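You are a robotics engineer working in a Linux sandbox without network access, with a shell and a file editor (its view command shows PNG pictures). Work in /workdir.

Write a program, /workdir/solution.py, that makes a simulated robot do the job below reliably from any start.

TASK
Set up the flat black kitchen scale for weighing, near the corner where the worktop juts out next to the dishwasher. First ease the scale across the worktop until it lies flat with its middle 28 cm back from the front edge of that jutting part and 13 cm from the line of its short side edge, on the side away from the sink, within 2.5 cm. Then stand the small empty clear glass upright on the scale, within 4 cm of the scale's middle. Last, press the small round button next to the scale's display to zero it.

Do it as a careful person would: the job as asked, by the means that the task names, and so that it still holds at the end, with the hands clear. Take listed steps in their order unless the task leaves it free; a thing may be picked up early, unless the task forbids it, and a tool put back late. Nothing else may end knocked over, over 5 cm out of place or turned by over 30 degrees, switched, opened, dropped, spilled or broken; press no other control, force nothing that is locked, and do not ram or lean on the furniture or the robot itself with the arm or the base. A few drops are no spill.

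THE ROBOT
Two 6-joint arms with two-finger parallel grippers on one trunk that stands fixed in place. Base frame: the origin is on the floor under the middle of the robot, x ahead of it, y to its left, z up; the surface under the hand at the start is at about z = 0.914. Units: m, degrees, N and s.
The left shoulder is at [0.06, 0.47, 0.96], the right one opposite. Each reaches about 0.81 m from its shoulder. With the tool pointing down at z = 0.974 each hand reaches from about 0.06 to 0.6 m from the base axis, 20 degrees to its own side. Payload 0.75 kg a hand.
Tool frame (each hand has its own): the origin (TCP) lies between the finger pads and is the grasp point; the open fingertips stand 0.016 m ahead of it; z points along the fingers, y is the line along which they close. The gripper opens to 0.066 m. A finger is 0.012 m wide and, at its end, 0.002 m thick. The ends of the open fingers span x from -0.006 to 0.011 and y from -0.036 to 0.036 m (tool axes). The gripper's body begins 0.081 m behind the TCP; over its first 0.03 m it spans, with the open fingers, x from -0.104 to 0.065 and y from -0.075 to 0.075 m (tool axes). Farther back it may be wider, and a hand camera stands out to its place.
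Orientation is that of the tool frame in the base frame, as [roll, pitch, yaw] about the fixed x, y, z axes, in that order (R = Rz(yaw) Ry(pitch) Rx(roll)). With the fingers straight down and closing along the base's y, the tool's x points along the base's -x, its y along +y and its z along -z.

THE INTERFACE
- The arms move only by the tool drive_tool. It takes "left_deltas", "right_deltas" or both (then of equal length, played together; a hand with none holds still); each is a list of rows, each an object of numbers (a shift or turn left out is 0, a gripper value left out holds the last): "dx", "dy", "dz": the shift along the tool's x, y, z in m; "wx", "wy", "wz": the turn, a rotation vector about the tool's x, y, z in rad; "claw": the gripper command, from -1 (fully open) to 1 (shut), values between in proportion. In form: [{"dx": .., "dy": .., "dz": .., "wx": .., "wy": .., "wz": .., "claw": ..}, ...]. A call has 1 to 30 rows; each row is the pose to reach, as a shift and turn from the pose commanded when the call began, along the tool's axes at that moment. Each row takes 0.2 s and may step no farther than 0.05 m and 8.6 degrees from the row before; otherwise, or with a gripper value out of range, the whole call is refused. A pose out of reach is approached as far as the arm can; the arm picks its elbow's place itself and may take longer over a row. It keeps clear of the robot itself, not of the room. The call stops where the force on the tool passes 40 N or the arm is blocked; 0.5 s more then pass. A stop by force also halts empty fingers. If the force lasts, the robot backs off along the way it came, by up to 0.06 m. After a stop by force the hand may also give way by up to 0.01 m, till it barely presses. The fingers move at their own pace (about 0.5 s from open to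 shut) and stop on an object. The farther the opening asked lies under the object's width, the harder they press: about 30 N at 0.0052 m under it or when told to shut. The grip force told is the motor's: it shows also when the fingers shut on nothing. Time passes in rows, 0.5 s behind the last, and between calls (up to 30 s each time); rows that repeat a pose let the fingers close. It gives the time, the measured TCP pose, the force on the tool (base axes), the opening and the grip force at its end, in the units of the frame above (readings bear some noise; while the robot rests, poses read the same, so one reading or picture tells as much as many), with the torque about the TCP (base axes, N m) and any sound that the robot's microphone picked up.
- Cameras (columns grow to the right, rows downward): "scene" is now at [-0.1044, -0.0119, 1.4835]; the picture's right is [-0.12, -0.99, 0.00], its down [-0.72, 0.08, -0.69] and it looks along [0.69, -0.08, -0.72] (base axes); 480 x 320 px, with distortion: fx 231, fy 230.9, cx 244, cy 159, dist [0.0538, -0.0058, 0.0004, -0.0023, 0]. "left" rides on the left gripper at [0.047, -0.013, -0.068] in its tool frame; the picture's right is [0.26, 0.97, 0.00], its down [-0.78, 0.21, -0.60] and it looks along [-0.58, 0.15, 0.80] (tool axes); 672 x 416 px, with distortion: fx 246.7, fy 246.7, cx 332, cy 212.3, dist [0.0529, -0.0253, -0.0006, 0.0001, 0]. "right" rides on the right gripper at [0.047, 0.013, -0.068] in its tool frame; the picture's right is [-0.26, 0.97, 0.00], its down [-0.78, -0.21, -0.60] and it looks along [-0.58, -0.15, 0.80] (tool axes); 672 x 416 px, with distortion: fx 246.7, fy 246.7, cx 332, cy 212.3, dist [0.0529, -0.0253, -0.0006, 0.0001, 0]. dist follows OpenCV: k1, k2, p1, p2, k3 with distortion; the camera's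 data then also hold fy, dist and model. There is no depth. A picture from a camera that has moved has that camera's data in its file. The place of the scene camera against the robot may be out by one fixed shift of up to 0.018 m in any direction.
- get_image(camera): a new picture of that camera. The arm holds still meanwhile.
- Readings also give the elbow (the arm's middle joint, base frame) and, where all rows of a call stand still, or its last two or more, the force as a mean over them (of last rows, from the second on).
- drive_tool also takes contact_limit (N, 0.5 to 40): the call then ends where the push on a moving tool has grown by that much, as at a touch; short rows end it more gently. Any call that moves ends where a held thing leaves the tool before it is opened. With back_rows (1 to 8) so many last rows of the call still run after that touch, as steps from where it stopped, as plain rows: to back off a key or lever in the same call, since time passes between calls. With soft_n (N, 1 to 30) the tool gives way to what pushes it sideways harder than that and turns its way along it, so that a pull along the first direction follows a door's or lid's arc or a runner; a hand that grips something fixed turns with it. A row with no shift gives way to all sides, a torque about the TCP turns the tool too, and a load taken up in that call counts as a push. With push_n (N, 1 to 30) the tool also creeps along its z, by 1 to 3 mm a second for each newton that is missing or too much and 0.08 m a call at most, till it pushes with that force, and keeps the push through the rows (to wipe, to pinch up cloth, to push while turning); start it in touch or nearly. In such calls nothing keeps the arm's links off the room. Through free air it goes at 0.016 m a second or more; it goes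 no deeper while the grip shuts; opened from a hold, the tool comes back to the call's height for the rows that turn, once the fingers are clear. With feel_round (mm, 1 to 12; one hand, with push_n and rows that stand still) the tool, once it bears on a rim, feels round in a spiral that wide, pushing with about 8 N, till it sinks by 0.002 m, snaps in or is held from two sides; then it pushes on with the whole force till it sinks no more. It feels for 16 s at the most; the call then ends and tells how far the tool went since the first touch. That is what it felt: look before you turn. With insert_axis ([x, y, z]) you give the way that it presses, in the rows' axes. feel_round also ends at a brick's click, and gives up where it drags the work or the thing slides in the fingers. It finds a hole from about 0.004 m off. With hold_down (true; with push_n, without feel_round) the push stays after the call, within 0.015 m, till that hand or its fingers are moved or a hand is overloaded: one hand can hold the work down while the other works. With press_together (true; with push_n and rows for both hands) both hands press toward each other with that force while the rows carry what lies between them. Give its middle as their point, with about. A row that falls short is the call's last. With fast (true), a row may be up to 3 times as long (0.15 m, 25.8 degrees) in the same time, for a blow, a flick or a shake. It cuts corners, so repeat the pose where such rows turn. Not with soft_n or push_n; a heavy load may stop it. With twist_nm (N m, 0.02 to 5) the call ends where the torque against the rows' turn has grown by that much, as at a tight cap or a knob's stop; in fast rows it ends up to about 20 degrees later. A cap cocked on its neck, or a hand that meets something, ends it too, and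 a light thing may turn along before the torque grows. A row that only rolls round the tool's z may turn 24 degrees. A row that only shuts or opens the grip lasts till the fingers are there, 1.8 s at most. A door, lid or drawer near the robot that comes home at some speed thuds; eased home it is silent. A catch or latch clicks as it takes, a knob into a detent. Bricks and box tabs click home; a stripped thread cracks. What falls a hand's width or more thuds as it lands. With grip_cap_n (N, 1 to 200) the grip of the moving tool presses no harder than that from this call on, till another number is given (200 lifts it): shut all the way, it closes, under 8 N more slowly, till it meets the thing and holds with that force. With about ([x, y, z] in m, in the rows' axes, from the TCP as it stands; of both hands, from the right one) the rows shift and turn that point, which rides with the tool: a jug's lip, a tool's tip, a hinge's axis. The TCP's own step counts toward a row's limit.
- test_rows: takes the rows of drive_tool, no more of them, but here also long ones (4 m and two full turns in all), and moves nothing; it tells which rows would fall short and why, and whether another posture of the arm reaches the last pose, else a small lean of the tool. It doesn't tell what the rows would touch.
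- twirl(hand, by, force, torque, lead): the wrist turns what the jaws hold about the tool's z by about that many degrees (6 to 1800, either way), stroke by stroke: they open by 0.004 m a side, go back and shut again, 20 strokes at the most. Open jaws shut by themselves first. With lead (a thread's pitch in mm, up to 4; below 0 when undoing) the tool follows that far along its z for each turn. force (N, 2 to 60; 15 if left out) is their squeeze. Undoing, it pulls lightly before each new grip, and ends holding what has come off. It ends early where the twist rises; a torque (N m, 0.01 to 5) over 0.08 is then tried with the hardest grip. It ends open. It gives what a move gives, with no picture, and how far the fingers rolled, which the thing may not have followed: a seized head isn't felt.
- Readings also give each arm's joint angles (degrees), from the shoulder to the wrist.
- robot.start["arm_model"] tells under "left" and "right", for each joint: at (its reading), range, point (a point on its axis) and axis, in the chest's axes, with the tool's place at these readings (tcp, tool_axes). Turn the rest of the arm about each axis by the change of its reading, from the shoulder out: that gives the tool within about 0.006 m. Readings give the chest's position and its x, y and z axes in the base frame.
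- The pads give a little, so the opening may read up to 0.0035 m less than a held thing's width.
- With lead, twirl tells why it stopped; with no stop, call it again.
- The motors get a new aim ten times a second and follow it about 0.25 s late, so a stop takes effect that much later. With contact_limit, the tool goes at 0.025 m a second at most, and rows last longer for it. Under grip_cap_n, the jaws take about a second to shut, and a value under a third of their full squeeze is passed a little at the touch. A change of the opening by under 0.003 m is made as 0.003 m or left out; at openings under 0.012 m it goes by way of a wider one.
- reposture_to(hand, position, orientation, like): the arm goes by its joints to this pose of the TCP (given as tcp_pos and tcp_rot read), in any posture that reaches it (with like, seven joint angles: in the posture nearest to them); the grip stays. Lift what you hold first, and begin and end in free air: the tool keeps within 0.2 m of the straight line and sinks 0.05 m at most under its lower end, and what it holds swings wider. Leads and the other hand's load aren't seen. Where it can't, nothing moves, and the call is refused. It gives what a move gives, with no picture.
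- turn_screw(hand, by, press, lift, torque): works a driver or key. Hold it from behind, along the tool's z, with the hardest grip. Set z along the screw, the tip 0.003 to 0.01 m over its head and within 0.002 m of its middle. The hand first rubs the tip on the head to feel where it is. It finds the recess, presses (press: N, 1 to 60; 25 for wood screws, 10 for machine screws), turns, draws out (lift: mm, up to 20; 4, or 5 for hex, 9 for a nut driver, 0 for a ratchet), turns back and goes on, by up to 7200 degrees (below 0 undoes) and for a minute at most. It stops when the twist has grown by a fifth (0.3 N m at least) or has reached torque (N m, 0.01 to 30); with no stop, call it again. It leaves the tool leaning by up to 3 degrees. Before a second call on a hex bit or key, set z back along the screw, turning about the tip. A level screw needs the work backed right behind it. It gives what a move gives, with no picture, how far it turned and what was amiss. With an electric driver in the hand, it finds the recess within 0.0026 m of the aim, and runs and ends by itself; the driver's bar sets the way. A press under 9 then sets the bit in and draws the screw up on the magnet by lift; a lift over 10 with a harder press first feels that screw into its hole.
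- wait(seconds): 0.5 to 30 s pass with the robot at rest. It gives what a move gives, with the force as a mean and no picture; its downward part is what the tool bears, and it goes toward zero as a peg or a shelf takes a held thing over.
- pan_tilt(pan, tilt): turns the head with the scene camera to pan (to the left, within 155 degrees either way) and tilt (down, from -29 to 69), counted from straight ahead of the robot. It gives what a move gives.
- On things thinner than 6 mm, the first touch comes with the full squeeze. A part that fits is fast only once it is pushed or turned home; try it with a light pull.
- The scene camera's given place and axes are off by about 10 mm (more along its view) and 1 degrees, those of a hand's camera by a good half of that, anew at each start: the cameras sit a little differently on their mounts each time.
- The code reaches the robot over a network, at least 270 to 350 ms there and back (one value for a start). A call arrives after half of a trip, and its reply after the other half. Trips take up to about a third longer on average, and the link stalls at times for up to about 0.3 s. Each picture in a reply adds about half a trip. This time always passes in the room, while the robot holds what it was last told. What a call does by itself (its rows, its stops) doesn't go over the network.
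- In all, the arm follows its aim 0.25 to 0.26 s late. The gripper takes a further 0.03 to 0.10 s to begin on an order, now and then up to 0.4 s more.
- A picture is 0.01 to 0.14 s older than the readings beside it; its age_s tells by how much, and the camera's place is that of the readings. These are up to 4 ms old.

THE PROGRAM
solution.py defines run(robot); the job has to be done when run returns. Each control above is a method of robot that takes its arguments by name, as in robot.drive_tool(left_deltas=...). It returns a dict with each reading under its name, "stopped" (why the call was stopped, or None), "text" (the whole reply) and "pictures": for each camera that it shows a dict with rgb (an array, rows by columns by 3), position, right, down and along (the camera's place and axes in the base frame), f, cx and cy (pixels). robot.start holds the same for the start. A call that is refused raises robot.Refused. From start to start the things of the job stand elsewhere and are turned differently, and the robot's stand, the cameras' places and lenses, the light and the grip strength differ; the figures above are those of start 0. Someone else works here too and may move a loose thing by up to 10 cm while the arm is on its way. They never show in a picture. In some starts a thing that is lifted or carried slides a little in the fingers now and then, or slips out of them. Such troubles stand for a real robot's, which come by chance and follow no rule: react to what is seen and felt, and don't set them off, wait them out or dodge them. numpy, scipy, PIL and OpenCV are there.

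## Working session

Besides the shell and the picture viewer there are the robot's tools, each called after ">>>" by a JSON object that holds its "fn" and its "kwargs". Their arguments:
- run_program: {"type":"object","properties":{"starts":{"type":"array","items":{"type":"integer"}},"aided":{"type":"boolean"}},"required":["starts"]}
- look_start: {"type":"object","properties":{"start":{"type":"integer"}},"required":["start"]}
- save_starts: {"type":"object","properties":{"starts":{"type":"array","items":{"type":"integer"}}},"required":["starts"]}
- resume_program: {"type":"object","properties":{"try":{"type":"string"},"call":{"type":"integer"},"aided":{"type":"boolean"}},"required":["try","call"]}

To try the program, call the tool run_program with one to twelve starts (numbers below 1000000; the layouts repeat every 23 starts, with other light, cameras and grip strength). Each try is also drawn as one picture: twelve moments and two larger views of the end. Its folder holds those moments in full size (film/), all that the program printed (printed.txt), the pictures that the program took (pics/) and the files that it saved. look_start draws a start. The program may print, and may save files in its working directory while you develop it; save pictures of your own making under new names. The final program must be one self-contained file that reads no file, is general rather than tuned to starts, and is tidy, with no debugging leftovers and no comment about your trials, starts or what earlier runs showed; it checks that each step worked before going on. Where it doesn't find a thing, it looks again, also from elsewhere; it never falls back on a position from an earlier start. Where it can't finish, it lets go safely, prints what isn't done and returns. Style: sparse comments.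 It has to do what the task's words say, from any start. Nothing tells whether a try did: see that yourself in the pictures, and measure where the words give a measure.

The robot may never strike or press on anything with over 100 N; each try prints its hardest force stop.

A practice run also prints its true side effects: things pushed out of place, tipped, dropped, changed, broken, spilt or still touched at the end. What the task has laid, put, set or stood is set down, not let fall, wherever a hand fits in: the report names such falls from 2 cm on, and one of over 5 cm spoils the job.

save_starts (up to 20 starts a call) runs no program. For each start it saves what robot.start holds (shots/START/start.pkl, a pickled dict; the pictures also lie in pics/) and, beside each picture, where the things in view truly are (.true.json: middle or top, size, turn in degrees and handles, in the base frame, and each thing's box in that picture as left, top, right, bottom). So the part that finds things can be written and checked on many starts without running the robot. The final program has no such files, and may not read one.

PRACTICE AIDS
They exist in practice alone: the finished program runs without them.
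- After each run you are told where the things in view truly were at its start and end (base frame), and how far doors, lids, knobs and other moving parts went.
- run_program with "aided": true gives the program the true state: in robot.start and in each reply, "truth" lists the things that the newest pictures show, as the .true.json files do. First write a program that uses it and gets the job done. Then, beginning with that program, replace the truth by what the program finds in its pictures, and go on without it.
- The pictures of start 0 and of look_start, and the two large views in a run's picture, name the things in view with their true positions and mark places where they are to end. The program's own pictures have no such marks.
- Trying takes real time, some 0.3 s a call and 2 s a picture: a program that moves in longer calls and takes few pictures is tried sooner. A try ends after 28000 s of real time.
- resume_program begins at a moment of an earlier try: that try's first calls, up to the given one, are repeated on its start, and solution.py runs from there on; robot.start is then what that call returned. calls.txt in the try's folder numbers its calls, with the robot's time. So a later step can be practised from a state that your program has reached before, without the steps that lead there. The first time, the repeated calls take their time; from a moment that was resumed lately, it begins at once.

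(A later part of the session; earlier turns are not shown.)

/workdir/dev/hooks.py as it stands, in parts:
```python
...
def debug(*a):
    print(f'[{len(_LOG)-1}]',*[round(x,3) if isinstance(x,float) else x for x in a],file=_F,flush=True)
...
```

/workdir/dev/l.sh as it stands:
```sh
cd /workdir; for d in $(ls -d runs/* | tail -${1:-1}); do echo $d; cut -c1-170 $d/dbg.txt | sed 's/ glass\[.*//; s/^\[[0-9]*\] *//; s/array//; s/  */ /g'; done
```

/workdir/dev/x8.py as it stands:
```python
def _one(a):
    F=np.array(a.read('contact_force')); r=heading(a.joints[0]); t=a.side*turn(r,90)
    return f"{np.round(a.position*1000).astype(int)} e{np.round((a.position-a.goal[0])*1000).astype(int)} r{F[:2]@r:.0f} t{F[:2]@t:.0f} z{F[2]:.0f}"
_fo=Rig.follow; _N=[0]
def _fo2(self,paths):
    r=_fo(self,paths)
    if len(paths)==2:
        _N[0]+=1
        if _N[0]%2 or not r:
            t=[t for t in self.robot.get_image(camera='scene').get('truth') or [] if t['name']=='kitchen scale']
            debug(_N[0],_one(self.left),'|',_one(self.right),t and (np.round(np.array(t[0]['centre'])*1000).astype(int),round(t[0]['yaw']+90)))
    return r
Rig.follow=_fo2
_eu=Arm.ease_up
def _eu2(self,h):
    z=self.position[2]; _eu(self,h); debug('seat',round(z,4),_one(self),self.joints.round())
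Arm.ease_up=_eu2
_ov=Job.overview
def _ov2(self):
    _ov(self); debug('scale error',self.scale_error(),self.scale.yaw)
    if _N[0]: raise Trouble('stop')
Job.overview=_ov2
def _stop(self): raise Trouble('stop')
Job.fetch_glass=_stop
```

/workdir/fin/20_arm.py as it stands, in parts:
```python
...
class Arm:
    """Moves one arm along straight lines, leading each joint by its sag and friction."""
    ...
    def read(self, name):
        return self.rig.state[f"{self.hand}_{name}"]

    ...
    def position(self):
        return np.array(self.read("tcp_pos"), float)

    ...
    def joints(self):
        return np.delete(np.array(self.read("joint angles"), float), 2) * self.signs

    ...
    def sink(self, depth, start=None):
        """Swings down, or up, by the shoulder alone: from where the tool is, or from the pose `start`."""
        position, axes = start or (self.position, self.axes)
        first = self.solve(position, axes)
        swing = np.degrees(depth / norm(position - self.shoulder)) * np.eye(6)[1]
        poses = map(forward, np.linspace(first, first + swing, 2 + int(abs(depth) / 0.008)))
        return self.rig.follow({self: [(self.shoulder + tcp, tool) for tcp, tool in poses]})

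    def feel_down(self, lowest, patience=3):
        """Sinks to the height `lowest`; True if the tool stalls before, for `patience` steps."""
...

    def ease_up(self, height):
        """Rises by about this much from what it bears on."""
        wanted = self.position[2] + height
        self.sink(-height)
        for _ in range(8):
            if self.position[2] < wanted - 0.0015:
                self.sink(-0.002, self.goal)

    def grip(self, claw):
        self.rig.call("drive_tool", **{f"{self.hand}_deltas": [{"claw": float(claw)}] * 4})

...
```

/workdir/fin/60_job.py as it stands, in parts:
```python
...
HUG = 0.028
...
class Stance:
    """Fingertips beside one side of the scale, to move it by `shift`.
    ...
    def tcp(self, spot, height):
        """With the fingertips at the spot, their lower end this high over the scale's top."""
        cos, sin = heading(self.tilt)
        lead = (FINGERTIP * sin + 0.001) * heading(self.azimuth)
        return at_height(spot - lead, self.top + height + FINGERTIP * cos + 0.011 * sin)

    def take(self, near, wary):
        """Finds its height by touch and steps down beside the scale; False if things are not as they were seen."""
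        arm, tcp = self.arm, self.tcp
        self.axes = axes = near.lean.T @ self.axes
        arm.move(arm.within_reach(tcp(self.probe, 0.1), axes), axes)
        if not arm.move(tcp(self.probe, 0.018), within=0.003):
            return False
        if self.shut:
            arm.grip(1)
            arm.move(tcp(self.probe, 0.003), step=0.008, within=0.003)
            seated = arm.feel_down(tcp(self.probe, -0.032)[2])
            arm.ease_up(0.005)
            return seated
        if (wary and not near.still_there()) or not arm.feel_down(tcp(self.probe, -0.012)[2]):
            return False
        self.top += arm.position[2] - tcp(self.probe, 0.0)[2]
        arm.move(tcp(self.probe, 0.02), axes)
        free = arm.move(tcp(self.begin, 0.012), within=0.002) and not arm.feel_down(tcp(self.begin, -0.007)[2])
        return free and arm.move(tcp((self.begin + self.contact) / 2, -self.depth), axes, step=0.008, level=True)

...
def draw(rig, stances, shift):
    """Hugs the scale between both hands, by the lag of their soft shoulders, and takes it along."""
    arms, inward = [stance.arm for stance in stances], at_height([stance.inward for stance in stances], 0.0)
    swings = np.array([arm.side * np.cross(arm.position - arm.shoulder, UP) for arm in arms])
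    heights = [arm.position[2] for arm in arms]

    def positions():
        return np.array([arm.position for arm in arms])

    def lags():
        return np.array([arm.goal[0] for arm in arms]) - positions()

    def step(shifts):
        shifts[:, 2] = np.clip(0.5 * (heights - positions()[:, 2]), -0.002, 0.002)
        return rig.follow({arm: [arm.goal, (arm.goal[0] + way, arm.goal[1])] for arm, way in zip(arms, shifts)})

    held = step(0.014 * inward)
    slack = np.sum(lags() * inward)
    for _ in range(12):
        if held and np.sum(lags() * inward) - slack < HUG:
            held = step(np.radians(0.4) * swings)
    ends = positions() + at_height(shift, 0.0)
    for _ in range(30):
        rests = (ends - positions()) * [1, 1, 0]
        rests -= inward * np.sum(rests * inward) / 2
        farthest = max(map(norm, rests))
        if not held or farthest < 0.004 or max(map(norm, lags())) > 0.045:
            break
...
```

>>> {"fn": "resume_program", "kwargs": {"try": "runs/044_start201", "call": 89, "aided": true}}

```text
start 201: the program ran to its end; ended at 267 s after 80 calls; force stops 0; side effects: none; picture: runs/051_start201/film.png
truly, at the start (base frame, m): kitchen scale middle [0.321, -0.122, 0.923], turned -90.0 degrees; near end of the bench top [0.655, -0.095, 0.914], turned -90.0 degrees; juice glass middle [0.563, 0.086, 0.952], turned 68.0 degrees; kitchen scale tare button middle [0.235, -0.177, 0.933], slid to -0.0 (shut 0.0, open 0.002); dishwasher start button middle [0.377, 0.132, 0.808], slid to -0.0 (shut 0.0, open 0.003); dishwasher quick button middle [0.377, 0.19, 0.808], slid to -0.0 (shut 0.0, open 0.003); dishwasher power button middle [0.377, 0.248, 0.808], slid to -0.0 (shut 0.0, open 0.003); spray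 trigger middle [0.715, 0.115, 1.144], turned to -0.0 degrees (shut 0.0, open 22.0); used dinner plate middle [0.615, -0.41, 0.926], turned -90.0 degrees
truly, at the end (base frame, m): kitchen scale middle [0.51, -0.16, 0.923], turned -96.0 degrees; near end of the bench top [0.655, -0.095, 0.914], turned -90.0 degrees; juice glass middle [0.563, 0.086, 0.952], turned 68.0 degrees; kitchen scale tare button middle [0.419, -0.205, 0.933], slid to -0.0 (shut 0.0, open 0.002); salad spinner bowl middle [0.588, 0.392, 0.984], turned -90.0 degrees; salad spinner basket middle [0.588, 0.392, 0.977], turned -90.0 degrees; striped tea towel middle [0.478, 0.648, 0.929], its own corners [[0.507, 0.755, 0.843], [0.314, 0.615, 0.861], [0.511, 0.55, 0.921], [0.376, 0.661, 0.941]], 25% lying open; used dinner plate middle [0.615, -0.41, 0.926], turned -90.0 degrees; used cereal bowl middle [0.56, -0.65, 0.948], turned -90.0 degrees; dishwasher power button middle [0.377, 0.248, 0.808], slid to -0.0 (shut 0.0, open 0.003); frying pan middle [0.699, 0.47, 0.986], turned 77.0 degrees; dishwasher quick button middle [0.377, 0.19, 0.808], slid to -0.0 (shut 0.0, open 0.003); printed drying mat middle [0.666, 0.453, 0.917], turned -90.0 degrees
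truly, parts that move: kitchen scale tare button slides from 0 (shut) to 2 (open) mm: -0 at the start, -0 to -0 on the way, -0 at the end; dishwasher start button slides from 0 (shut) to 3 (open) mm: -0 at the start, -0 to -0 on the way, -0 at the end; dishwasher quick button slides from 0 (shut) to 3 (open) mm: -0 at the start, -0 to -0 on the way, -0 at the end; dishwasher power button slides from 0 (shut) to 3 (open) mm: -0 at the start, -0 to -0 on the way, -0 at the end; spray trigger turns from 0 (shut) to 22 (open) degrees: -0 at the start, -0 to -0 on the way, -0 at the end; cutlery drawer slides from 0 (shut) to 590 (open) mm: 0 at the start, 0 to 0 on the way, 0 at the end; utensil drawer slides from 0 (shut) to 590 (open) mm: 0 at the start, 0 to 0 on the way, 0 at the end
Not done: stop
```

```bash
sh /workdir/dev/l.sh
```

```text
runs/051_start201
TRUTH right scale[ 0.52 -0.171 0.923]y-91t0
scale error [-0.0205 -0.0003] 0.056
seat 0.926 [471 -54 932] e[-1 0 -7] r18 t1 z-4 [-52. 41. 62. 3. 36. 3.]
seat 0.929 [ 483 -282 936] e[-3 0 -5] r10 t1 z-3 [ 21. 19. 89. 7. 66. -31.]
1 [471 -68 937] e[-1 0 -2] r-24 t0 z-3 | [ 485 -266 943] e[-1 1 3] r-18 t0 z-3 (([ 520, -171, 923]), -1)
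3 [464 -74 940] e[-1 0 -2] r-19 t1 z-4 | [ 482 -261 937] e[-1 0 0] r4 t2 z7 (([ 520, -171, 923]), -1)
5 [458 -80 940] e[ 0 -1 -2] r-25 t1 z-3 | [ 482 -261 937] e[ 2 -6 1] r-4 t5 z6 (([ 520, -171, 923]), -1)
7 [458 -80 940] e[ 8 5 -2] r-27 t4 z-2 | [ 482 -262 936] e[ 5 -12 1] r-3 t10 z10 (([ 520, -170, 923]), -1)
9 [458 -80 940] e[15 11 -2] r-28 t7 z-0 | [ 482 -261 936] e[ 7 -18 2] r-5 t13 z11 (([ 520, -170, 923]), -1)
11 [431 -93 944] e[ 0 -1 3] r23 t1 z4 | [ 466 -248 937] e[ 3 -4 3] r18 t4 z3 (([ 511, -161, 923]), -5)
13 [433 -91 944] e[-1 -3 7] r24 t-1 z3 | [ 462 -252 934] e[-1 1 0] r18 t-1 z-0 (([ 511, -160, 923]), -6)
TRUTH scene scale[ 0.51 -0.16 0.923]y-96t0
scale error [-0.003 -0.011] -5.379
```

```bash
cd /workdir; python3 - <<'E'
def edit(f,pairs):
    s=open(f).read()
    for a,b in pairs:
        assert s.count(a)==1,(f,a,s.count(a))
        s=s.replace(a,b)
    open(f,'w').write(s)
s=open('fin/20_arm.py').read()
a=s.index('    def ease_up('); b=s.index('    def grip(')
open('fin/20_arm.py','w').write(s[:a]+s[b:])
edit('fin/60_job.py',[
('''            seated = arm.feel_down(tcp(self.probe, -0.032)[2])
            arm.ease_up(0.005)
            return seated
''','''            return arm.feel_down(tcp(self.probe, -0.032)[2]) and arm.sink(0.003)
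'''),
('''    heights = [arm.position[2] for arm in arms]
''',''),
('''        shifts[:, 2] = np.clip(0.5 * (heights - positions()[:, 2]), -0.002, 0.002)
''',''),
('''    slack = np.sum(lags() * inward)
''',''),
('np.sum(lags() * inward) - slack < HUG','np.sum(lags() * inward) < HUG'),
])
edit('dev/x8.py',[('''_eu=Arm.ease_up
def _eu2(self,h):
    z=self.position[2]; _eu(self,h); debug('seat',round(z,4),_one(self),self.joints.round())
Arm.ease_up=_eu2
''','''_tk=Stance.take
def _tk2(self,*a):
    r=_tk(self,*a); debug('take',int(r),self.tilt,_one(self.arm),self.arm.joints.round()); return r
Stance.take=_tk2
''')])
E
cat fin/*.py dev/hooks.py dev/x8.py > solution.py; for s in 33 43; do grep -E 'repos|get_i' runs/028_start$s/calls.txt | awk '{printf "%s:%s:%s ", $1,int($2),substr($4,1,3)}' | cut -c1-520; echo; grep -E 'scale error|pushed|seat' runs/028_start$s/dbg.txt | cut -c1-90 | head -9; done
```

```text
1:2:rep 2:4:rep 3:4:get 5:6:get 7:14:get 11:24:get 37:58:rep 38:59:get 40:65:get 44:74:get 75:115:rep 76:115:get 78:122:get 82:136:get 117:180:rep 118:180:get 119:184:rep 120:185:rep 121:185:get 122:186:get 124:193:get 130:208:get 157:244:get 161:258:get 203:305:get 204:305:get 214:324:rep 217:330:rep 218:330:get 220:337:get 222:345:get 228:357:get 231:362:get 234:366:get 236:369:get 239:374:get 250:390:get 260:400:get 266:416:rep 267:416:get 269:421:get 272:433:get 275:437:get 291:461:rep 292:461:get 294:467:get 2

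[1] scale error [ 0.1307 -0.0445] [ 0.4077 -0.0335] -0.721 -0.491 True
[3] pushed True 1 [-0.0004 -0.0445]
[4] scale error [0.1756 0.0005] [ 0.4065 -0.0777] -1.204 -1.541 True
[6] pushed True 1 [ 0.1054 -0.0024]
[7] scale error [ 0.0634 -0.0009] [ 0.5141 -0.0726] 2.124 -1.321 True
[9] pushed True 1 [ 0.0634 -0.0024]
[10] scale error [-0.0037 -0.0016] [ 0.5806 -0.0749] 1.948 -1.156 True
[10] pushed True ------------ phase 2 [0.04 0.  ]
[12] scale error [-0.0432 -0.0011] [ 0.5795 -0.0761] 1.925 -1.072 True
1:1:rep 2:3:rep 3:3:get 5:6:get 7:12:get 10:19:get 35:49:rep 36:49:get 38:55:get 41:63:get 70:100:rep 71:100:get 73:107:get 76:113:get 105:149:rep 106:149:get 107:152:rep 108:153:rep 109:154:get 110:154:get 112:162:get 118:184:get 143:221:get 147:228:get 193:275:get 194:275:get 204:293:rep 207:298:rep 208:299:get 210:305:get 213:321:get 244:363:get 247:373:get 291:419:get 292:419:get 302:438:rep 305:443:rep 306:443:get 308:451:get 310:462:get 313:469:get 318:476:get 323:482:get 326:485:get 329:490:get 339:506:get 3

[1] scale error [0.1523 0.068 ] [ 0.3473 -0.1743] 0.786 1.461 True
[3] pushed True 1 [-0.0015  0.058 ]
[4] scale error [ 0.2182 -0.0084] [ 0.3441 -0.1121] -1.68 1.167 True
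[6] pushed True 1 [ 0.131  -0.0057]
[7] scale error [0.0825 0.0062] [ 0.4784 -0.1239] -0.488 1.305 True
[9] pushed True 1 [0.0823 0.0081]
[10] scale error [-0.0013  0.0009] [ 0.5622 -0.1171] -0.579 1.395 True
[10] pushed True ------------ phase 2 [ 0.06 -0.01]
[12] scale error [-0.0611  0.0105] [ 0.5618 -0.1159] -0.52 1.319 True
```

>>> {"fn": "resume_program", "kwargs": {"try": "runs/044_start201", "call": 89, "aided": true}}

```text
start 201: the program ran to its end; ended at 267 s after 83 calls; force stops 0; side effects: none; picture: runs/052_start201/film.png
truly, at the start (base frame, m): kitchen scale middle [0.321, -0.122, 0.923], turned -90.0 degrees; near end of the bench top [0.655, -0.095, 0.914], turned -90.0 degrees; juice glass middle [0.563, 0.086, 0.952], turned 68.0 degrees; kitchen scale tare button middle [0.235, -0.177, 0.933], slid to -0.0 (shut 0.0, open 0.002); dishwasher start button middle [0.377, 0.132, 0.808], slid to -0.0 (shut 0.0, open 0.003); dishwasher quick button middle [0.377, 0.19, 0.808], slid to -0.0 (shut 0.0, open 0.003); dishwasher power button middle [0.377, 0.248, 0.808], slid to -0.0 (shut 0.0, open 0.003); spray trigger middle [0.715, 0.115, 1.144], turned to -0.0 degrees (shut 0.0, open 22.0); used dinner plate middle [0.615, -0.41, 0.926], turned -90.0 degrees
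truly, at the end (base frame, m): kitchen scale middle [0.499, -0.176, 0.923], turned -88.0 degrees; near end of the bench top [0.655, -0.095, 0.914], turned -90.0 degrees; juice glass middle [0.563, 0.086, 0.952], turned 68.0 degrees; kitchen scale tare button middle [0.415, -0.234, 0.933], slid to -0.0 (shut 0.0, open 0.002); salad spinner bowl middle [0.588, 0.392, 0.984], turned -90.0 degrees; salad spinner basket middle [0.588, 0.392, 0.977], turned -90.0 degrees; striped tea towel middle [0.478, 0.648, 0.929], its own corners [[0.507, 0.755, 0.843], [0.314, 0.615, 0.861], [0.511, 0.55, 0.921], [0.376, 0.661, 0.941]], 25% lying open; used dinner plate middle [0.615, -0.41, 0.926], turned -90.0 degrees; used cereal bowl middle [0.56, -0.65, 0.948], turned -90.0 degrees; dishwasher power button middle [0.377, 0.248, 0.808], slid to -0.0 (shut 0.0, open 0.003); frying pan middle [0.699, 0.47, 0.986], turned 77.0 degrees; dishwasher quick button middle [0.377, 0.19, 0.808], slid to -0.0 (shut 0.0, open 0.003); printed drying mat middle [0.666, 0.453, 0.917], turned -90.0 degrees
truly, parts that move: kitchen scale tare button slides from 0 (shut) to 2 (open) mm: -0 at the start, -0 to -0 on the way, -0 at the end; dishwasher start button slides from 0 (shut) to 3 (open) mm: -0 at the start, -0 to -0 on the way, -0 at the end; dishwasher quick button slides from 0 (shut) to 3 (open) mm: -0 at the start, -0 to -0 on the way, -0 at the end; dishwasher power button slides from 0 (shut) to 3 (open) mm: -0 at the start, -0 to -0 on the way, -0 at the end; spray trigger turns from 0 (shut) to 22 (open) degrees: -0 at the start, -0 to -0 on the way, -0 at the end; cutlery drawer slides from 0 (shut) to 590 (open) mm: 0 at the start, 0 to 0 on the way, 0 at the end; utensil drawer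 slides from 0 (shut) to 590 (open) mm: 0 at the start, 0 to 0 on the way, 0 at the end
Not done: stop
```

>>> {"fn": "resume_program", "kwargs": {"try": "runs/028_start63", "call": 74, "aided": true}}

```text
start 63: the program ran to its end; ended at 224 s after 84 calls; force stops 0; side effects: none; picture: runs/053_start63/film.png
truly, at the start (base frame, m): kitchen scale middle [0.321, -0.122, 0.923], turned -90.0 degrees; near end of the bench top [0.655, -0.095, 0.914], turned -90.0 degrees; juice glass middle [0.563, 0.086, 0.952], turned 68.0 degrees; kitchen scale tare button middle [0.235, -0.177, 0.933], slid to -0.0 (shut 0.0, open 0.002); used dinner plate middle [0.615, -0.41, 0.926], turned -90.0 degrees; dishwasher start button middle [0.377, 0.132, 0.808], slid to -0.0 (shut 0.0, open 0.003); dishwasher quick button middle [0.377, 0.19, 0.808], slid to -0.0 (shut 0.0, open 0.003); dishwasher power button middle [0.377, 0.248, 0.808], slid to -0.0 (shut 0.0, open 0.003); cutlery drawer middle [0.526, -0.34, 0.751], slid to 0.0 (shut 0.0, open 0.59); used cereal bowl middle [0.56, -0.65, 0.948], turned -90.0 degrees; spray trigger middle [0.715, 0.115, 1.144], turned to -0.0 degrees (shut 0.0, open 22.0)
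truly, at the end (base frame, m): kitchen scale middle [0.504, -0.169, 0.923], turned -92.0 degrees; near end of the bench top [0.655, -0.095, 0.914], turned -90.0 degrees; juice glass middle [0.563, 0.086, 0.952], turned 68.0 degrees; kitchen scale tare button middle [0.416, -0.221, 0.933], slid to -0.0 (shut 0.0, open 0.002); salad spinner bowl middle [0.588, 0.392, 0.984], turned -90.0 degrees; salad spinner basket middle [0.588, 0.392, 0.977], turned -90.0 degrees; striped tea towel middle [0.478, 0.648, 0.929], its own corners [[0.507, 0.755, 0.843], [0.314, 0.615, 0.861], [0.511, 0.55, 0.921], [0.376, 0.661, 0.941]], 25% lying open; used dinner plate middle [0.615, -0.41, 0.926], turned -90.0 degrees; used cereal bowl middle [0.56, -0.65, 0.948], turned -90.0 degrees; dishwasher power button middle [0.377, 0.248, 0.808], slid to -0.0 (shut 0.0, open 0.003); frying pan middle [0.699, 0.47, 0.986], turned 77.0 degrees; dishwasher quick button middle [0.377, 0.19, 0.808], slid to -0.0 (shut 0.0, open 0.003); printed drying mat middle [0.666, 0.453, 0.917], turned -90.0 degrees
truly, parts that move: kitchen scale tare button slides from 0 (shut) to 2 (open) mm: -0 at the start, -0 to -0 on the way, -0 at the end; dishwasher start button slides from 0 (shut) to 3 (open) mm: -0 at the start, -0 to -0 on the way, -0 at the end; dishwasher quick button slides from 0 (shut) to 3 (open) mm: -0 at the start, -0 to -0 on the way, -0 at the end; dishwasher power button slides from 0 (shut) to 3 (open) mm: -0 at the start, -0 to -0 on the way, -0 at the end; cutlery drawer slides from 0 (shut) to 590 (open) mm: 0 at the start, 0 to 0 on the way, 0 at the end; spray trigger turns from 0 (shut) to 22 (open) degrees: -0 at the start, -0 to -0 on the way, -0 at the end; utensil drawer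 slides from 0 (shut) to 590 (open) mm: 0 at the start, 0 to 0 on the way, 0 at the end
Not done: stop
```

```bash
sh /workdir/dev/l.sh 2
```

```text
runs/052_start201
TRUTH right scale[ 0.52 -0.171 0.923]y-91t0
scale error [-0.0205 -0.0003] 0.056
take 1 45 [474 -56 926] e[0 0 3] r-17 t0 z2 [-52. 43. 59. 3. 38. 2.]
take 1 12 [ 471 -306 930] e[0 0 3] r4 t1 z15 [ 18. 16. 95. 9. 62. -34.]
1 [476 -66 926] e[2 4 3] r-24 t1 z0 | [ 472 -294 930] e[ 1 -2 3] r-17 t1 z-1 (([ 520, -171, 923]), -1)
3 [476 -69 926] e[9 7 3] r-23 t4 z2 | [ 472 -283 930] e[3 3 4] r0 t1 z3 (([ 520, -171, 923]), -1)
5 [471 -74 926] e[11 8 3] r-23 t6 z2 | [ 470 -278 930] e[4 2 3] r8 t1 z6 (([ 520, -171, 923]), -1)
7 [465 -79 927] e[13 8 4] r-24 t7 z2 | [ 470 -278 930] e[ 6 -3 3] r-4 t6 z3 (([ 520, -171, 923]), -1)
9 [461 -82 927] e[16 11 4] r-25 t8 z1 | [ 466 -267 930] e[4 1 4] r-14 t3 z-2 (([ 519, -173, 923]), 1)
11 [461 -82 927] e[23 16 4] r-23 t10 z3 | [ 466 -268 930] e[ 7 -5 4] r-17 t7 z0 (([ 519, -173, 923]), 1)
13 [461 -82 927] e[30 22 4] r-32 t13 z2 | [ 467 -268 930] e[ 10 -11 4] r-14 t11 z3 (([ 519, -173, 923]), 1)
15 [446 -86 927] e[28 18 4] r23 t11 z4 | [ 454 -272 931] e[ 9 -16 4] r15 t14 z4 (([ 506, -176, 923]), 2)
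17 [438 -83 926] e[-3 -4 -1] r26 t-3 z1 | [ 447 -276 932] e[-2 1 1] r9 t-0 z-5 (([ 499, -176, 923]), 2)
TRUTH scene scale[ 0.499 -0.176 0.923]y-88t0
scale error [-0.0007 0.0058] 2.86
runs/053_start63
TRUTH right scale[ 0.537 -0.124 0.923]y-91t0
scale error [-0.033 -0.0477] -1.392
take 1 42 [461 -7 927] e[0 0 3] r-4 t-1 z8 [-51. 34. 74. 4. 35. 0.]
take 1 12 [ 459 -228 930] e[0 0 3] r-4 t1 z9 [ 30. 19. 90. 2. 62. -20.]
1 [463 -17 927] e[3 4 3] r-21 t3 z1 | [ 460 -220 930] e[ 1 -6 3] r-20 t3 z0 (([ 537, -124, 923]), -1)
3 [462 -21 927] e[8 5 3] r-14 t5 z3 | [ 458 -215 930] e[ 3 -7 3] r-17 t4 z1 (([ 537, -123, 923]), -1)
5 [457 -25 927] e[10 7 4] r-15 t6 z1 | [ 457 -212 931] e[ 5 -8 4] r-15 t5 z3 (([ 537, -121, 923]), -3)
7 [456 -26 927] e[16 12 4] r-23 t8 z1 | [ 457 -211 931] e[ 8 -14 4] r-12 t9 z4 (([ 537, -121, 923]), -3)
9 [455 -28 928] e[21 17 4] r-29 t10 z1 | [ 454 -213 931] e[ 10 -14 4] r16 t9 z3 (([ 535, -124, 923]), -3)
11 [451 -35 928] e[25 20 4] r-32 t12 z3 | [ 445 -220 931] e[ 7 -11 4] r15 t8 z4 (([ 528, -134, 923]), -5)
13 [445 -44 928] e[26 21 4] r-31 t13 z3 | [ 438 -230 931] e[ 6 -11 4] r14 t7 z4 (([ 522, -143, 923]), -5)
15 [438 -53 928] e[26 20 5] r-32 t12 z3 | [ 433 -239 931] e[ 6 -11 4] r15 t8 z4 (([ 516, -152, 923]), -4)
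17 [432 -62 928] e[28 21 5] r-33 t12 z1 | [ 429 -249 931] e[ 7 -11 4] r14 t9 z2 (([ 511, -160, 923]), -4)
19 [425 -71 929] e[30 21 5] r-32 t13 z4 | [ 424 -258 932] e[ 6 -12 4] r14 t9 z4 (([ 505, -167, 923]), -3)
TRUTH scene scale[ 0.504 -0.169 0.923]y-92t0
scale error [-0.0043 -0.0018] -2.358
```

```bash
cd /workdir && ls fin && wc -l fin/*.py && cat fin/60_job.py
```

```text
10_head.py
20_arm.py
30_view.py
40_scale.py
50_glass.py
60_job.py
   53 fin/10_head.py
  234 fin/20_arm.py
  128 fin/30_view.py
  258 fin/40_scale.py
   94 fin/50_glass.py
  379 fin/60_job.py
 1146 total
# ---------------------------------------------------------------- the job

GLASS_TILT, GLASS_SKEW = 68.0, 18.0
HUG = 0.028
SLIDE_PER_OPENING = 13.0  # from the taper of the glass


class Stance:
    """Fingertips beside one side of the scale, to move it by `shift`.

    To push, both open tips bear on the side, which keeps the scale from turning.
    To clamp, the shut tips bear across from those of the other hand, `clamp` short of the side's middle.
    """

    def __init__(self, arm, scale, shift, clamp, tilt):
        self.arm, self.tilt, self.shut = arm, tilt, clamp is not None
        side = round(-arm.side if self.shut else float(wrap(bearing(shift) - scale.yaw)) / 90)
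        self.inward = heading(scale.yaw + 90 * side)
        self.azimuth = bearing(self.inward) - 40 * side * self.shut - np.clip(scale.yaw, -4, 4)
        along, depth, room = turn(self.inward, 90), SCALE_HALF[side % 2], SCALE_HALF[1 - side % 2] - 0.06
        place = clamp * side if self.shut else np.clip(-depth * (shift @ along) / (shift @ self.inward), -room, room)
        self.contact = scale.xy - depth * self.inward + place * along
        self.begin, self.end = self.contact - 0.022 * self.inward, self.contact + shift
        self.probe = self.begin if self.shut else scale.xy - 0.055 * self.inward
        self.axes, self.top = tool_axes(self.azimuth, tilt), SCALE_TOP
        self.depth = 0.009 + 0.006 * heading(tilt)[1]
        self.stretch = max(arm.stretch(self.tcp(spot, 0.0), self.axes) for spot in (self.probe, self.contact, self.end))

    @classmethod
    def easiest(cls, arm, scale, shift, clamp):
        stances = [cls(arm, scale, shift, clamp, tilt) for tilt in range(12, 46 if arm.hand == "left" else 34, 3)]
        return min(stances, key=lambda stance: max(stance.stretch, 0.545))

    def feasible(self, glass):
        ahead, aside = turn(glass - self.tcp(np.linspace(self.begin, self.end, 4), 0.0)[:, :2], -self.azimuth).T
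        in_the_way = (ahead > -0.08 - 0.17 * heading(self.tilt)[1]) & (ahead < 0.04) & (np.abs(aside) < 0.115)
        return self.stretch < (0.585 if self.shut else 0.595) and not in_the_way.any()

    def tcp(self, spot, height):
        """With the fingertips at the spot, their lower end this high over the scale's top."""
        cos, sin = heading(self.tilt)
        lead = (FINGERTIP * sin + 0.001) * heading(self.azimuth)
        return at_height(spot - lead, self.top + height + FINGERTIP * cos + 0.011 * sin)

    def take(self, near, wary):
        """Finds its height by touch and steps down beside the scale; False if things are not as they were seen."""
        arm, tcp = self.arm, self.tcp
        self.axes = axes = near.lean.T @ self.axes
        arm.move(arm.within_reach(tcp(self.probe, 0.1), axes), axes)
        if not arm.move(tcp(self.probe, 0.018), within=0.003):
            return False
        if self.shut:
            arm.grip(1)
            arm.move(tcp(self.probe, 0.003), step=0.008, within=0.003)
            return arm.feel_down(tcp(self.probe, -0.032)[2]) and arm.sink(0.003)
        if (wary and not near.still_there()) or not arm.feel_down(tcp(self.probe, -0.012)[2]):
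            return False
        self.top += arm.position[2] - tcp(self.probe, 0.0)[2]
        arm.move(tcp(self.probe, 0.02), axes)
        free = arm.move(tcp(self.begin, 0.012), within=0.002) and not arm.feel_down(tcp(self.begin, -0.007)[2])
        return free and arm.move(tcp((self.begin + self.contact) / 2, -self.depth), axes, step=0.008, level=True)

    def push(self):
        arm = self.arm
        for spot in np.linspace(self.contact, self.end, 2 + int(norm(self.end - self.contact) / 0.03)):
            moved = arm.move(self.tcp(spot, -self.depth), step=0.008, level=True)
            if not moved or norm(arm.position - arm.goal[0]) > 0.02:
                return False
        return True

    def leave(self):
        self.arm.move(self.arm.position + at_height(-0.008 * self.inward, 0.003), step=0.01, level=True)
        self.arm.move(self.arm.position + 0.035 * UP, step=0.015)
        if self.shut:
            self.arm.grip(-1)


def draw(rig, stances, shift):
    """Hugs the scale between both hands, by the lag of their soft shoulders, and takes it along."""
    arms, inward = [stance.arm for stance in stances], at_height([stance.inward for stance in stances], 0.0)
    swings = np.array([arm.side * np.cross(arm.position - arm.shoulder, UP) for arm in arms])

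    def positions():
        return np.array([arm.position for arm in arms])

    def lags():
        return np.array([arm.goal[0] for arm in arms]) - positions()

    def step(shifts):
        return rig.follow({arm: [arm.goal, (arm.goal[0] + way, arm.goal[1])] for arm, way in zip(arms, shifts)})

    held = step(0.014 * inward)
    for _ in range(12):
        if held and np.sum(lags() * inward) < HUG:
            held = step(np.radians(0.4) * swings)
    ends = positions() + at_height(shift, 0.0)
    for _ in range(30):
        rests = (ends - positions()) * [1, 1, 0]
        rests -= inward * np.sum(rests * inward) / 2
        farthest = max(map(norm, rests))
        if not held or farthest < 0.004 or max(map(norm, lags())) > 0.045:
            break
        held = step(rests * min(0.8, 0.006 / farthest))
    step(-lags() - 0.006 * inward)
    return held


def glass_on_scale(near):
    """The glass's spot in the scale's axes; None if it does not stand on the scale."""
    spot, score = GlassMatcher(near.view, 1.2).search_scale(near.seen)
    return spot if score > 0.37 else None


def holds_glass(arm):
    return 0.04 < arm.opening < 0.063


def let_go(arm):
    """Sets down whatever the hand holds, opens it and lifts it clear."""
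    if holds_glass(arm):
        arm.feel_down(WORKTOP + GRASP_HEIGHT - 0.02, 4)
        arm.sink(0.004)
    arm.grip(-1)
    arm.sink(-0.07)


class Job:
    def __init__(self, robot):
        self.rig = Rig(robot)
        self.left, self.right = self.rig.left, self.rig.right
        self.cameras = {arm: HandCamera(arm) for arm in (self.left, self.right)}
        self.scene = self.scale = self.corner = self.side_seen = self.glass = None
        self.wary = True

    def overview(self):
        for pan, tilt in ((-2, 47), (-12, 52), (8, 42), (-2, 47)):
            if norm(np.subtract(self.rig.state["head pan, tilt"], (pan, tilt))) > 1.5:
                self.rig.call("pan_tilt", pan=pan, tilt=tilt)
            result = survey(View(self.rig.picture("scene")))
            if result:
                self.scene, self.scale, self.corner, self.side_seen = result
                return
        raise Trouble("the scale or the worktop's corner was not found")

    def look_at_scale(self, arm):
        """From where the whole scale shows below the fingers; None if it is not where the overview had it."""
        azimuth = arm.azimuth(self.scale.xy)
        for skew, back, z in ((-12, 0.17, 1.12), (12, 0.16, 1.16), (-12, 0.13, 1.19)):
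            for tilt in range(15, 55, 3):
                axes = tool_axes(azimuth + skew * arm.side, tilt)
                spot = arm.within_reach(at_height(self.scale.xy - back * heading(azimuth), z), axes)
                if bearing([z - SCALE_TOP, norm(spot[:2] - self.scale.xy)]) < tilt + 13:
                    break
            arm.move(spot, axes, step=0.035)
            near = CloseUp(self.cameras[arm], self.scale)
            if near.found:
                return near if norm(near.scale.xy - self.scale.xy) < 0.06 else None
        return None

    # The scale

    def scale_error(self):
        """What the scale has yet to move, back from the front edge and toward the side edge."""
        return np.array([GOAL_BACK, -GOAL_SIDE]) - self.corner.local(self.scale.xy)

    def scale_unmoved(self):
        """Whether the display's end, which the left hand leaves in view, looks as it did in the overview."""
        spots = at_height(self.scale.out([-0.1, -0.02] + grid(span(0.04, 0.003), span(0.09, 0.003))), SCALE_TOP)
        views = self.scene, View(self.rig.picture("scene"))
        then, now = (self.scene.sample(view.light(), spots).ravel() for view in views)
        return np.corrcoef(then, now)[0, 1] > 0.7

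    def choose_slide(self):
        """A push from the side or the front if that will do, else a clamp: the shift, the clamp and the arms."""
        back, across = self.scale_error()
        leg = back if self.side_seen and back < 0.1 else 0.6 * back
        options = []
        if back > -0.012 and abs(across) > 0.2 * abs(back) + 0.008:
            options.append(((0.0, across), None, [self.left if across < 0 else self.right]))
        if back > 0.005 and abs(across) < 0.38 * back + 0.008:
            options.append(((leg, np.clip(across, -0.38 * leg, 0.38 * leg)), None, [self.right]))
        for clamp in (0.0, 0.025, 0.05, 0.075):
            if clamp > 0.04 or abs(across) > 0.015:
                options.append(((min(back, 0.02), across), clamp, [self.left, self.right]))
        for shift, clamp, arms in options:
            shift = turn(shift, self.corner.yaw)
            if all(Stance.easiest(arm, self.scale, shift, clamp).feasible(self.glass) for arm in arms):
                return shift, clamp, arms
        return None, None, []

    def slide_scale(self):
        """One slide toward the goal; False if none can be made."""
        self.glass = self.glimpse_glass()
        shift, clamp, arms = self.choose_slide()
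        if not arms:
            return False
        before, stances = self.scale, []
        for arm in arms:
            near = self.look_at_scale(arm)
            stances += [Stance.easiest(arm, near.scale, shift, clamp)] if near else []
            slid = near is not None and stances[-1].take(near, self.wary)
            if not slid:
                break
        else:
            slid = stances[0].push() if clamp is None else draw(self.rig, stances, shift)
        for stance in stances:
            stance.leave()
        for arm in arms:
            arm.withdraw()
        self.overview()
        self.wary = slid or norm(self.scale.xy - before.xy) > 0.02
        return True

    # The glass

    def glimpse_glass(self):
        """Its likeliest place in the overview, where it barely shows."""
        place, _ = GlassMatcher(self.scene, 0.7).search(self.corner.out([0.36, 0.15]), 0.17)
        return place[:2]

    def find_glass(self):
        arm = self.left
        sweep = self.corner.out([[0.34, 0.16], [0.45, 0.15], [0.24, 0.12], [0.36, 0.04]])
        for spot in (self.glass, self.glimpse_glass(), *sweep):
            azimuth = arm.azimuth(spot) + GLASS_SKEW
            axes = tool_axes(azimuth, 12)
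            arm.move(arm.within_reach(at_height(spot - 0.15 * heading(azimuth), 1.08), axes), axes, step=0.035)
            place, score = GlassMatcher(self.cameras[arm].look(), 1.2).search(spot, 0.14)
            if score > 0.3:
                return place[:2]
        raise Trouble("the glass was not found standing on the worktop")

    def grasp_glass(self, arm, level):
        """Closes in on the glass, looking again at each step."""
        azimuth = arm.azimuth(self.glass) + GLASS_SKEW * arm.side
        axes, way, height = tool_axes(azimuth, GLASS_TILT), heading(azimuth), level + GRASP_HEIGHT
        place, lean = at_height(self.glass, height), np.zeros(2)
        arm.move(at_height(self.glass - 0.13 * way, height + 0.085), axes)
        for back, above, doubt in ((0.11, 0.035, (0.03, 0.04, 0.018)), (0.07, 0.008, (0.014, 0.02, 0.012)),
                                   (0.045, 0.002, (0.01, 0.015, 0.009)), (0.025, 0.0, (0.008, 0.01, 0.006))):
            arm.move(at_height(place[:2] - back * way, height + above), step=0.012, within=0.0015)
            place, lean, fit = GlassMatcher(self.cameras[arm].look(), 1.5).refine(place, lean, np.array(doubt))
            if fit < 0.25:
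                return False
        height = np.clip(place[2], height - 0.008, height + 0.008) + 0.003
        arm.move(arm.within_reach(at_height(place[:2], height), axes, arm.FULL_SPAN), step=0.008, within=0.002)
        arm.grip(1)
        return holds_glass(arm)

    def carry_glass(self, arm, level, scale, target):
        """Carries it low, and back again if the scale has gone; being tapered, it parts the fingers as it slides."""
        start, openings = arm.position, []
        first, distance = bearing(arm.goal[1][:2, 2]), norm(target - arm.shoulder[:2])
        last = arm.azimuth(target) + (GLASS_SKEW if distance < 0.725 else 3) * arm.side
        droop = np.clip((distance - 0.76) * 150, 0, 5)

        def carry(parts, margin):
            for k in parts:
                if not holds_glass(arm):
                    return False
                openings.append(arm.opening)
                spot = start[:2] + (target - start[:2]) * k
                below = SCALE_TOP if norm(np.maximum(np.abs(scale.local(spot)) - SCALE_HALF, 0)) < margin else WORKTOP
                slid = min(SLIDE_PER_OPENING * (max(openings) - openings[0]), 0.03)
                height = below + (1 - k) * (start[2] - level) + k * (GRASP_HEIGHT + 0.008) + 0.014 + slid
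                axes = tool_axes(first + wrap(last - first) * k, GLASS_TILT + droop * k)
                position = arm.within_reach(at_height(spot, height), axes, arm.FULL_SPAN)
                arm.move(position, axes, step=0.012, within=0.02 if k else 0.004)
                self.glass = arm.position[:2]
            return True

        way = np.linspace(0, 1, 2 + int(norm(target - start[:2]) / 0.04))
        if carry(way, 0.095) and level == WORKTOP and not self.scale_unmoved():
            carry(way[-2::-1], 0.2)

    def fetch_glass(self):
        arm = self.left
        near = self.look_at_scale(arm)
        if near:
            self.glass = self.find_glass()
            if self.grasp_glass(arm, WORKTOP):
                self.carry_glass(arm, WORKTOP, near.scale, near.scale.xy)
            let_go(arm)
        arm.withdraw()

    def centre_glass(self, near, spot):
        """From that spot on the scale, with the right hand, which reaches all of it with ease."""
        arm, self.glass = self.right, near.scale.out(spot)
        if self.grasp_glass(arm, SCALE_TOP):
            self.carry_glass(arm, SCALE_TOP, near.scale, arm.position[:2] - turn(spot, near.scale.yaw))
        let_go(arm)

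    # The button

    def press_button(self, near, patience):
        """False if the scale or the glass turns out to have moved."""
        arm, scale = self.right, near.scale
        axes, tip = tool_axes(scale.yaw + 10, 12), np.array([0.007, 0.0, FINGERTIP])

        def over_button(height):
            return at_height(near.scale.out(BUTTON), SCALE_TOP + height - near.lift) - near.lean @ axes @ tip

        arm.move(arm.within_reach(over_button(0.13), axes), axes)
        for height in (0.05, 0.035):
            arm.move(over_button(height), within=0.002)
            near = CloseUp(self.cameras[arm], near.scale, near.lean)
            ready = near.found and norm(near.scale.xy - scale.xy) < 0.03
            glass = glass_on_scale(near) if ready and self.wary else None
            if not ready or (glass is not None and norm(glass) > 0.045):
                ready = False
                break
        if ready:
            arm.grip(1)
            arm.move(over_button(0.014), within=0.0015)
            arm.feel_down(over_button(-0.012)[2], patience)
        arm.move(arm.within_reach(at_height(arm.position[:2], SCALE_TOP + 0.14), axes), axes)
        arm.grip(-1)
        self.wary = ready
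        return ready

    def work(self):
        """Looks at how things stand and does the first step that is still open, until none is."""
        pushes = lifts = presses = 0
        pressed = False
        self.left.park()
        self.right.park()
        self.cameras[self.right].look()
        self.overview()
        self.glass = self.glimpse_glass()
        for _ in range(30):
            miss = norm(self.scale_error()) if self.side_seen else np.inf
            if miss > (0.013 if pushes < 6 and not lifts else 0.02):
                pushes += 1
                if pushes <= 12 and self.slide_scale():
                    pressed = False
                    continue
                if miss > 0.025:
                    raise Trouble("the scale is not at its place, and the glass and the button are left")
            near = self.look_at_scale(self.right) if lifts else None
            glass = glass_on_scale(near) if near else None
            if glass is not None and norm(glass) < (0.03 if lifts < 3 else 0.038):
                if pressed and near.shows_zero():
                    self.right.withdraw()
                    return
                presses += 1
                if presses > 5:
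                    raise Trouble("the scale is not zeroed")
                pressed = self.press_button(near, 3 if presses < 3 else 4)
            elif near or not lifts:
                lifts, pressed = lifts + 1, False
                if lifts > 6:
                    raise Trouble("the glass does not stand on the scale's middle, and the scale is not zeroed")
                if glass is None:
                    self.right.withdraw()
                    self.fetch_glass()
                else:
                    self.centre_glass(near, glass)
            self.right.withdraw()
            self.overview()
        raise Trouble("the steps kept coming undone")

    def give_up(self):
        for arm in (self.left, self.right):
            if holds_glass(arm):
                let_go(arm)
            arm.withdraw()


def run(robot):
    job = Job(robot)
    try:
        job.work()
        print("Done: the scale lies at its place, the glass stands on it and the display reads zero.")
    except (Trouble, robot.Refused) as trouble:
        print("Not done:", trouble)
        try:
            job.give_up()
        except robot.Refused as refusal:
            print("The arms could not be withdrawn:", refusal)
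```

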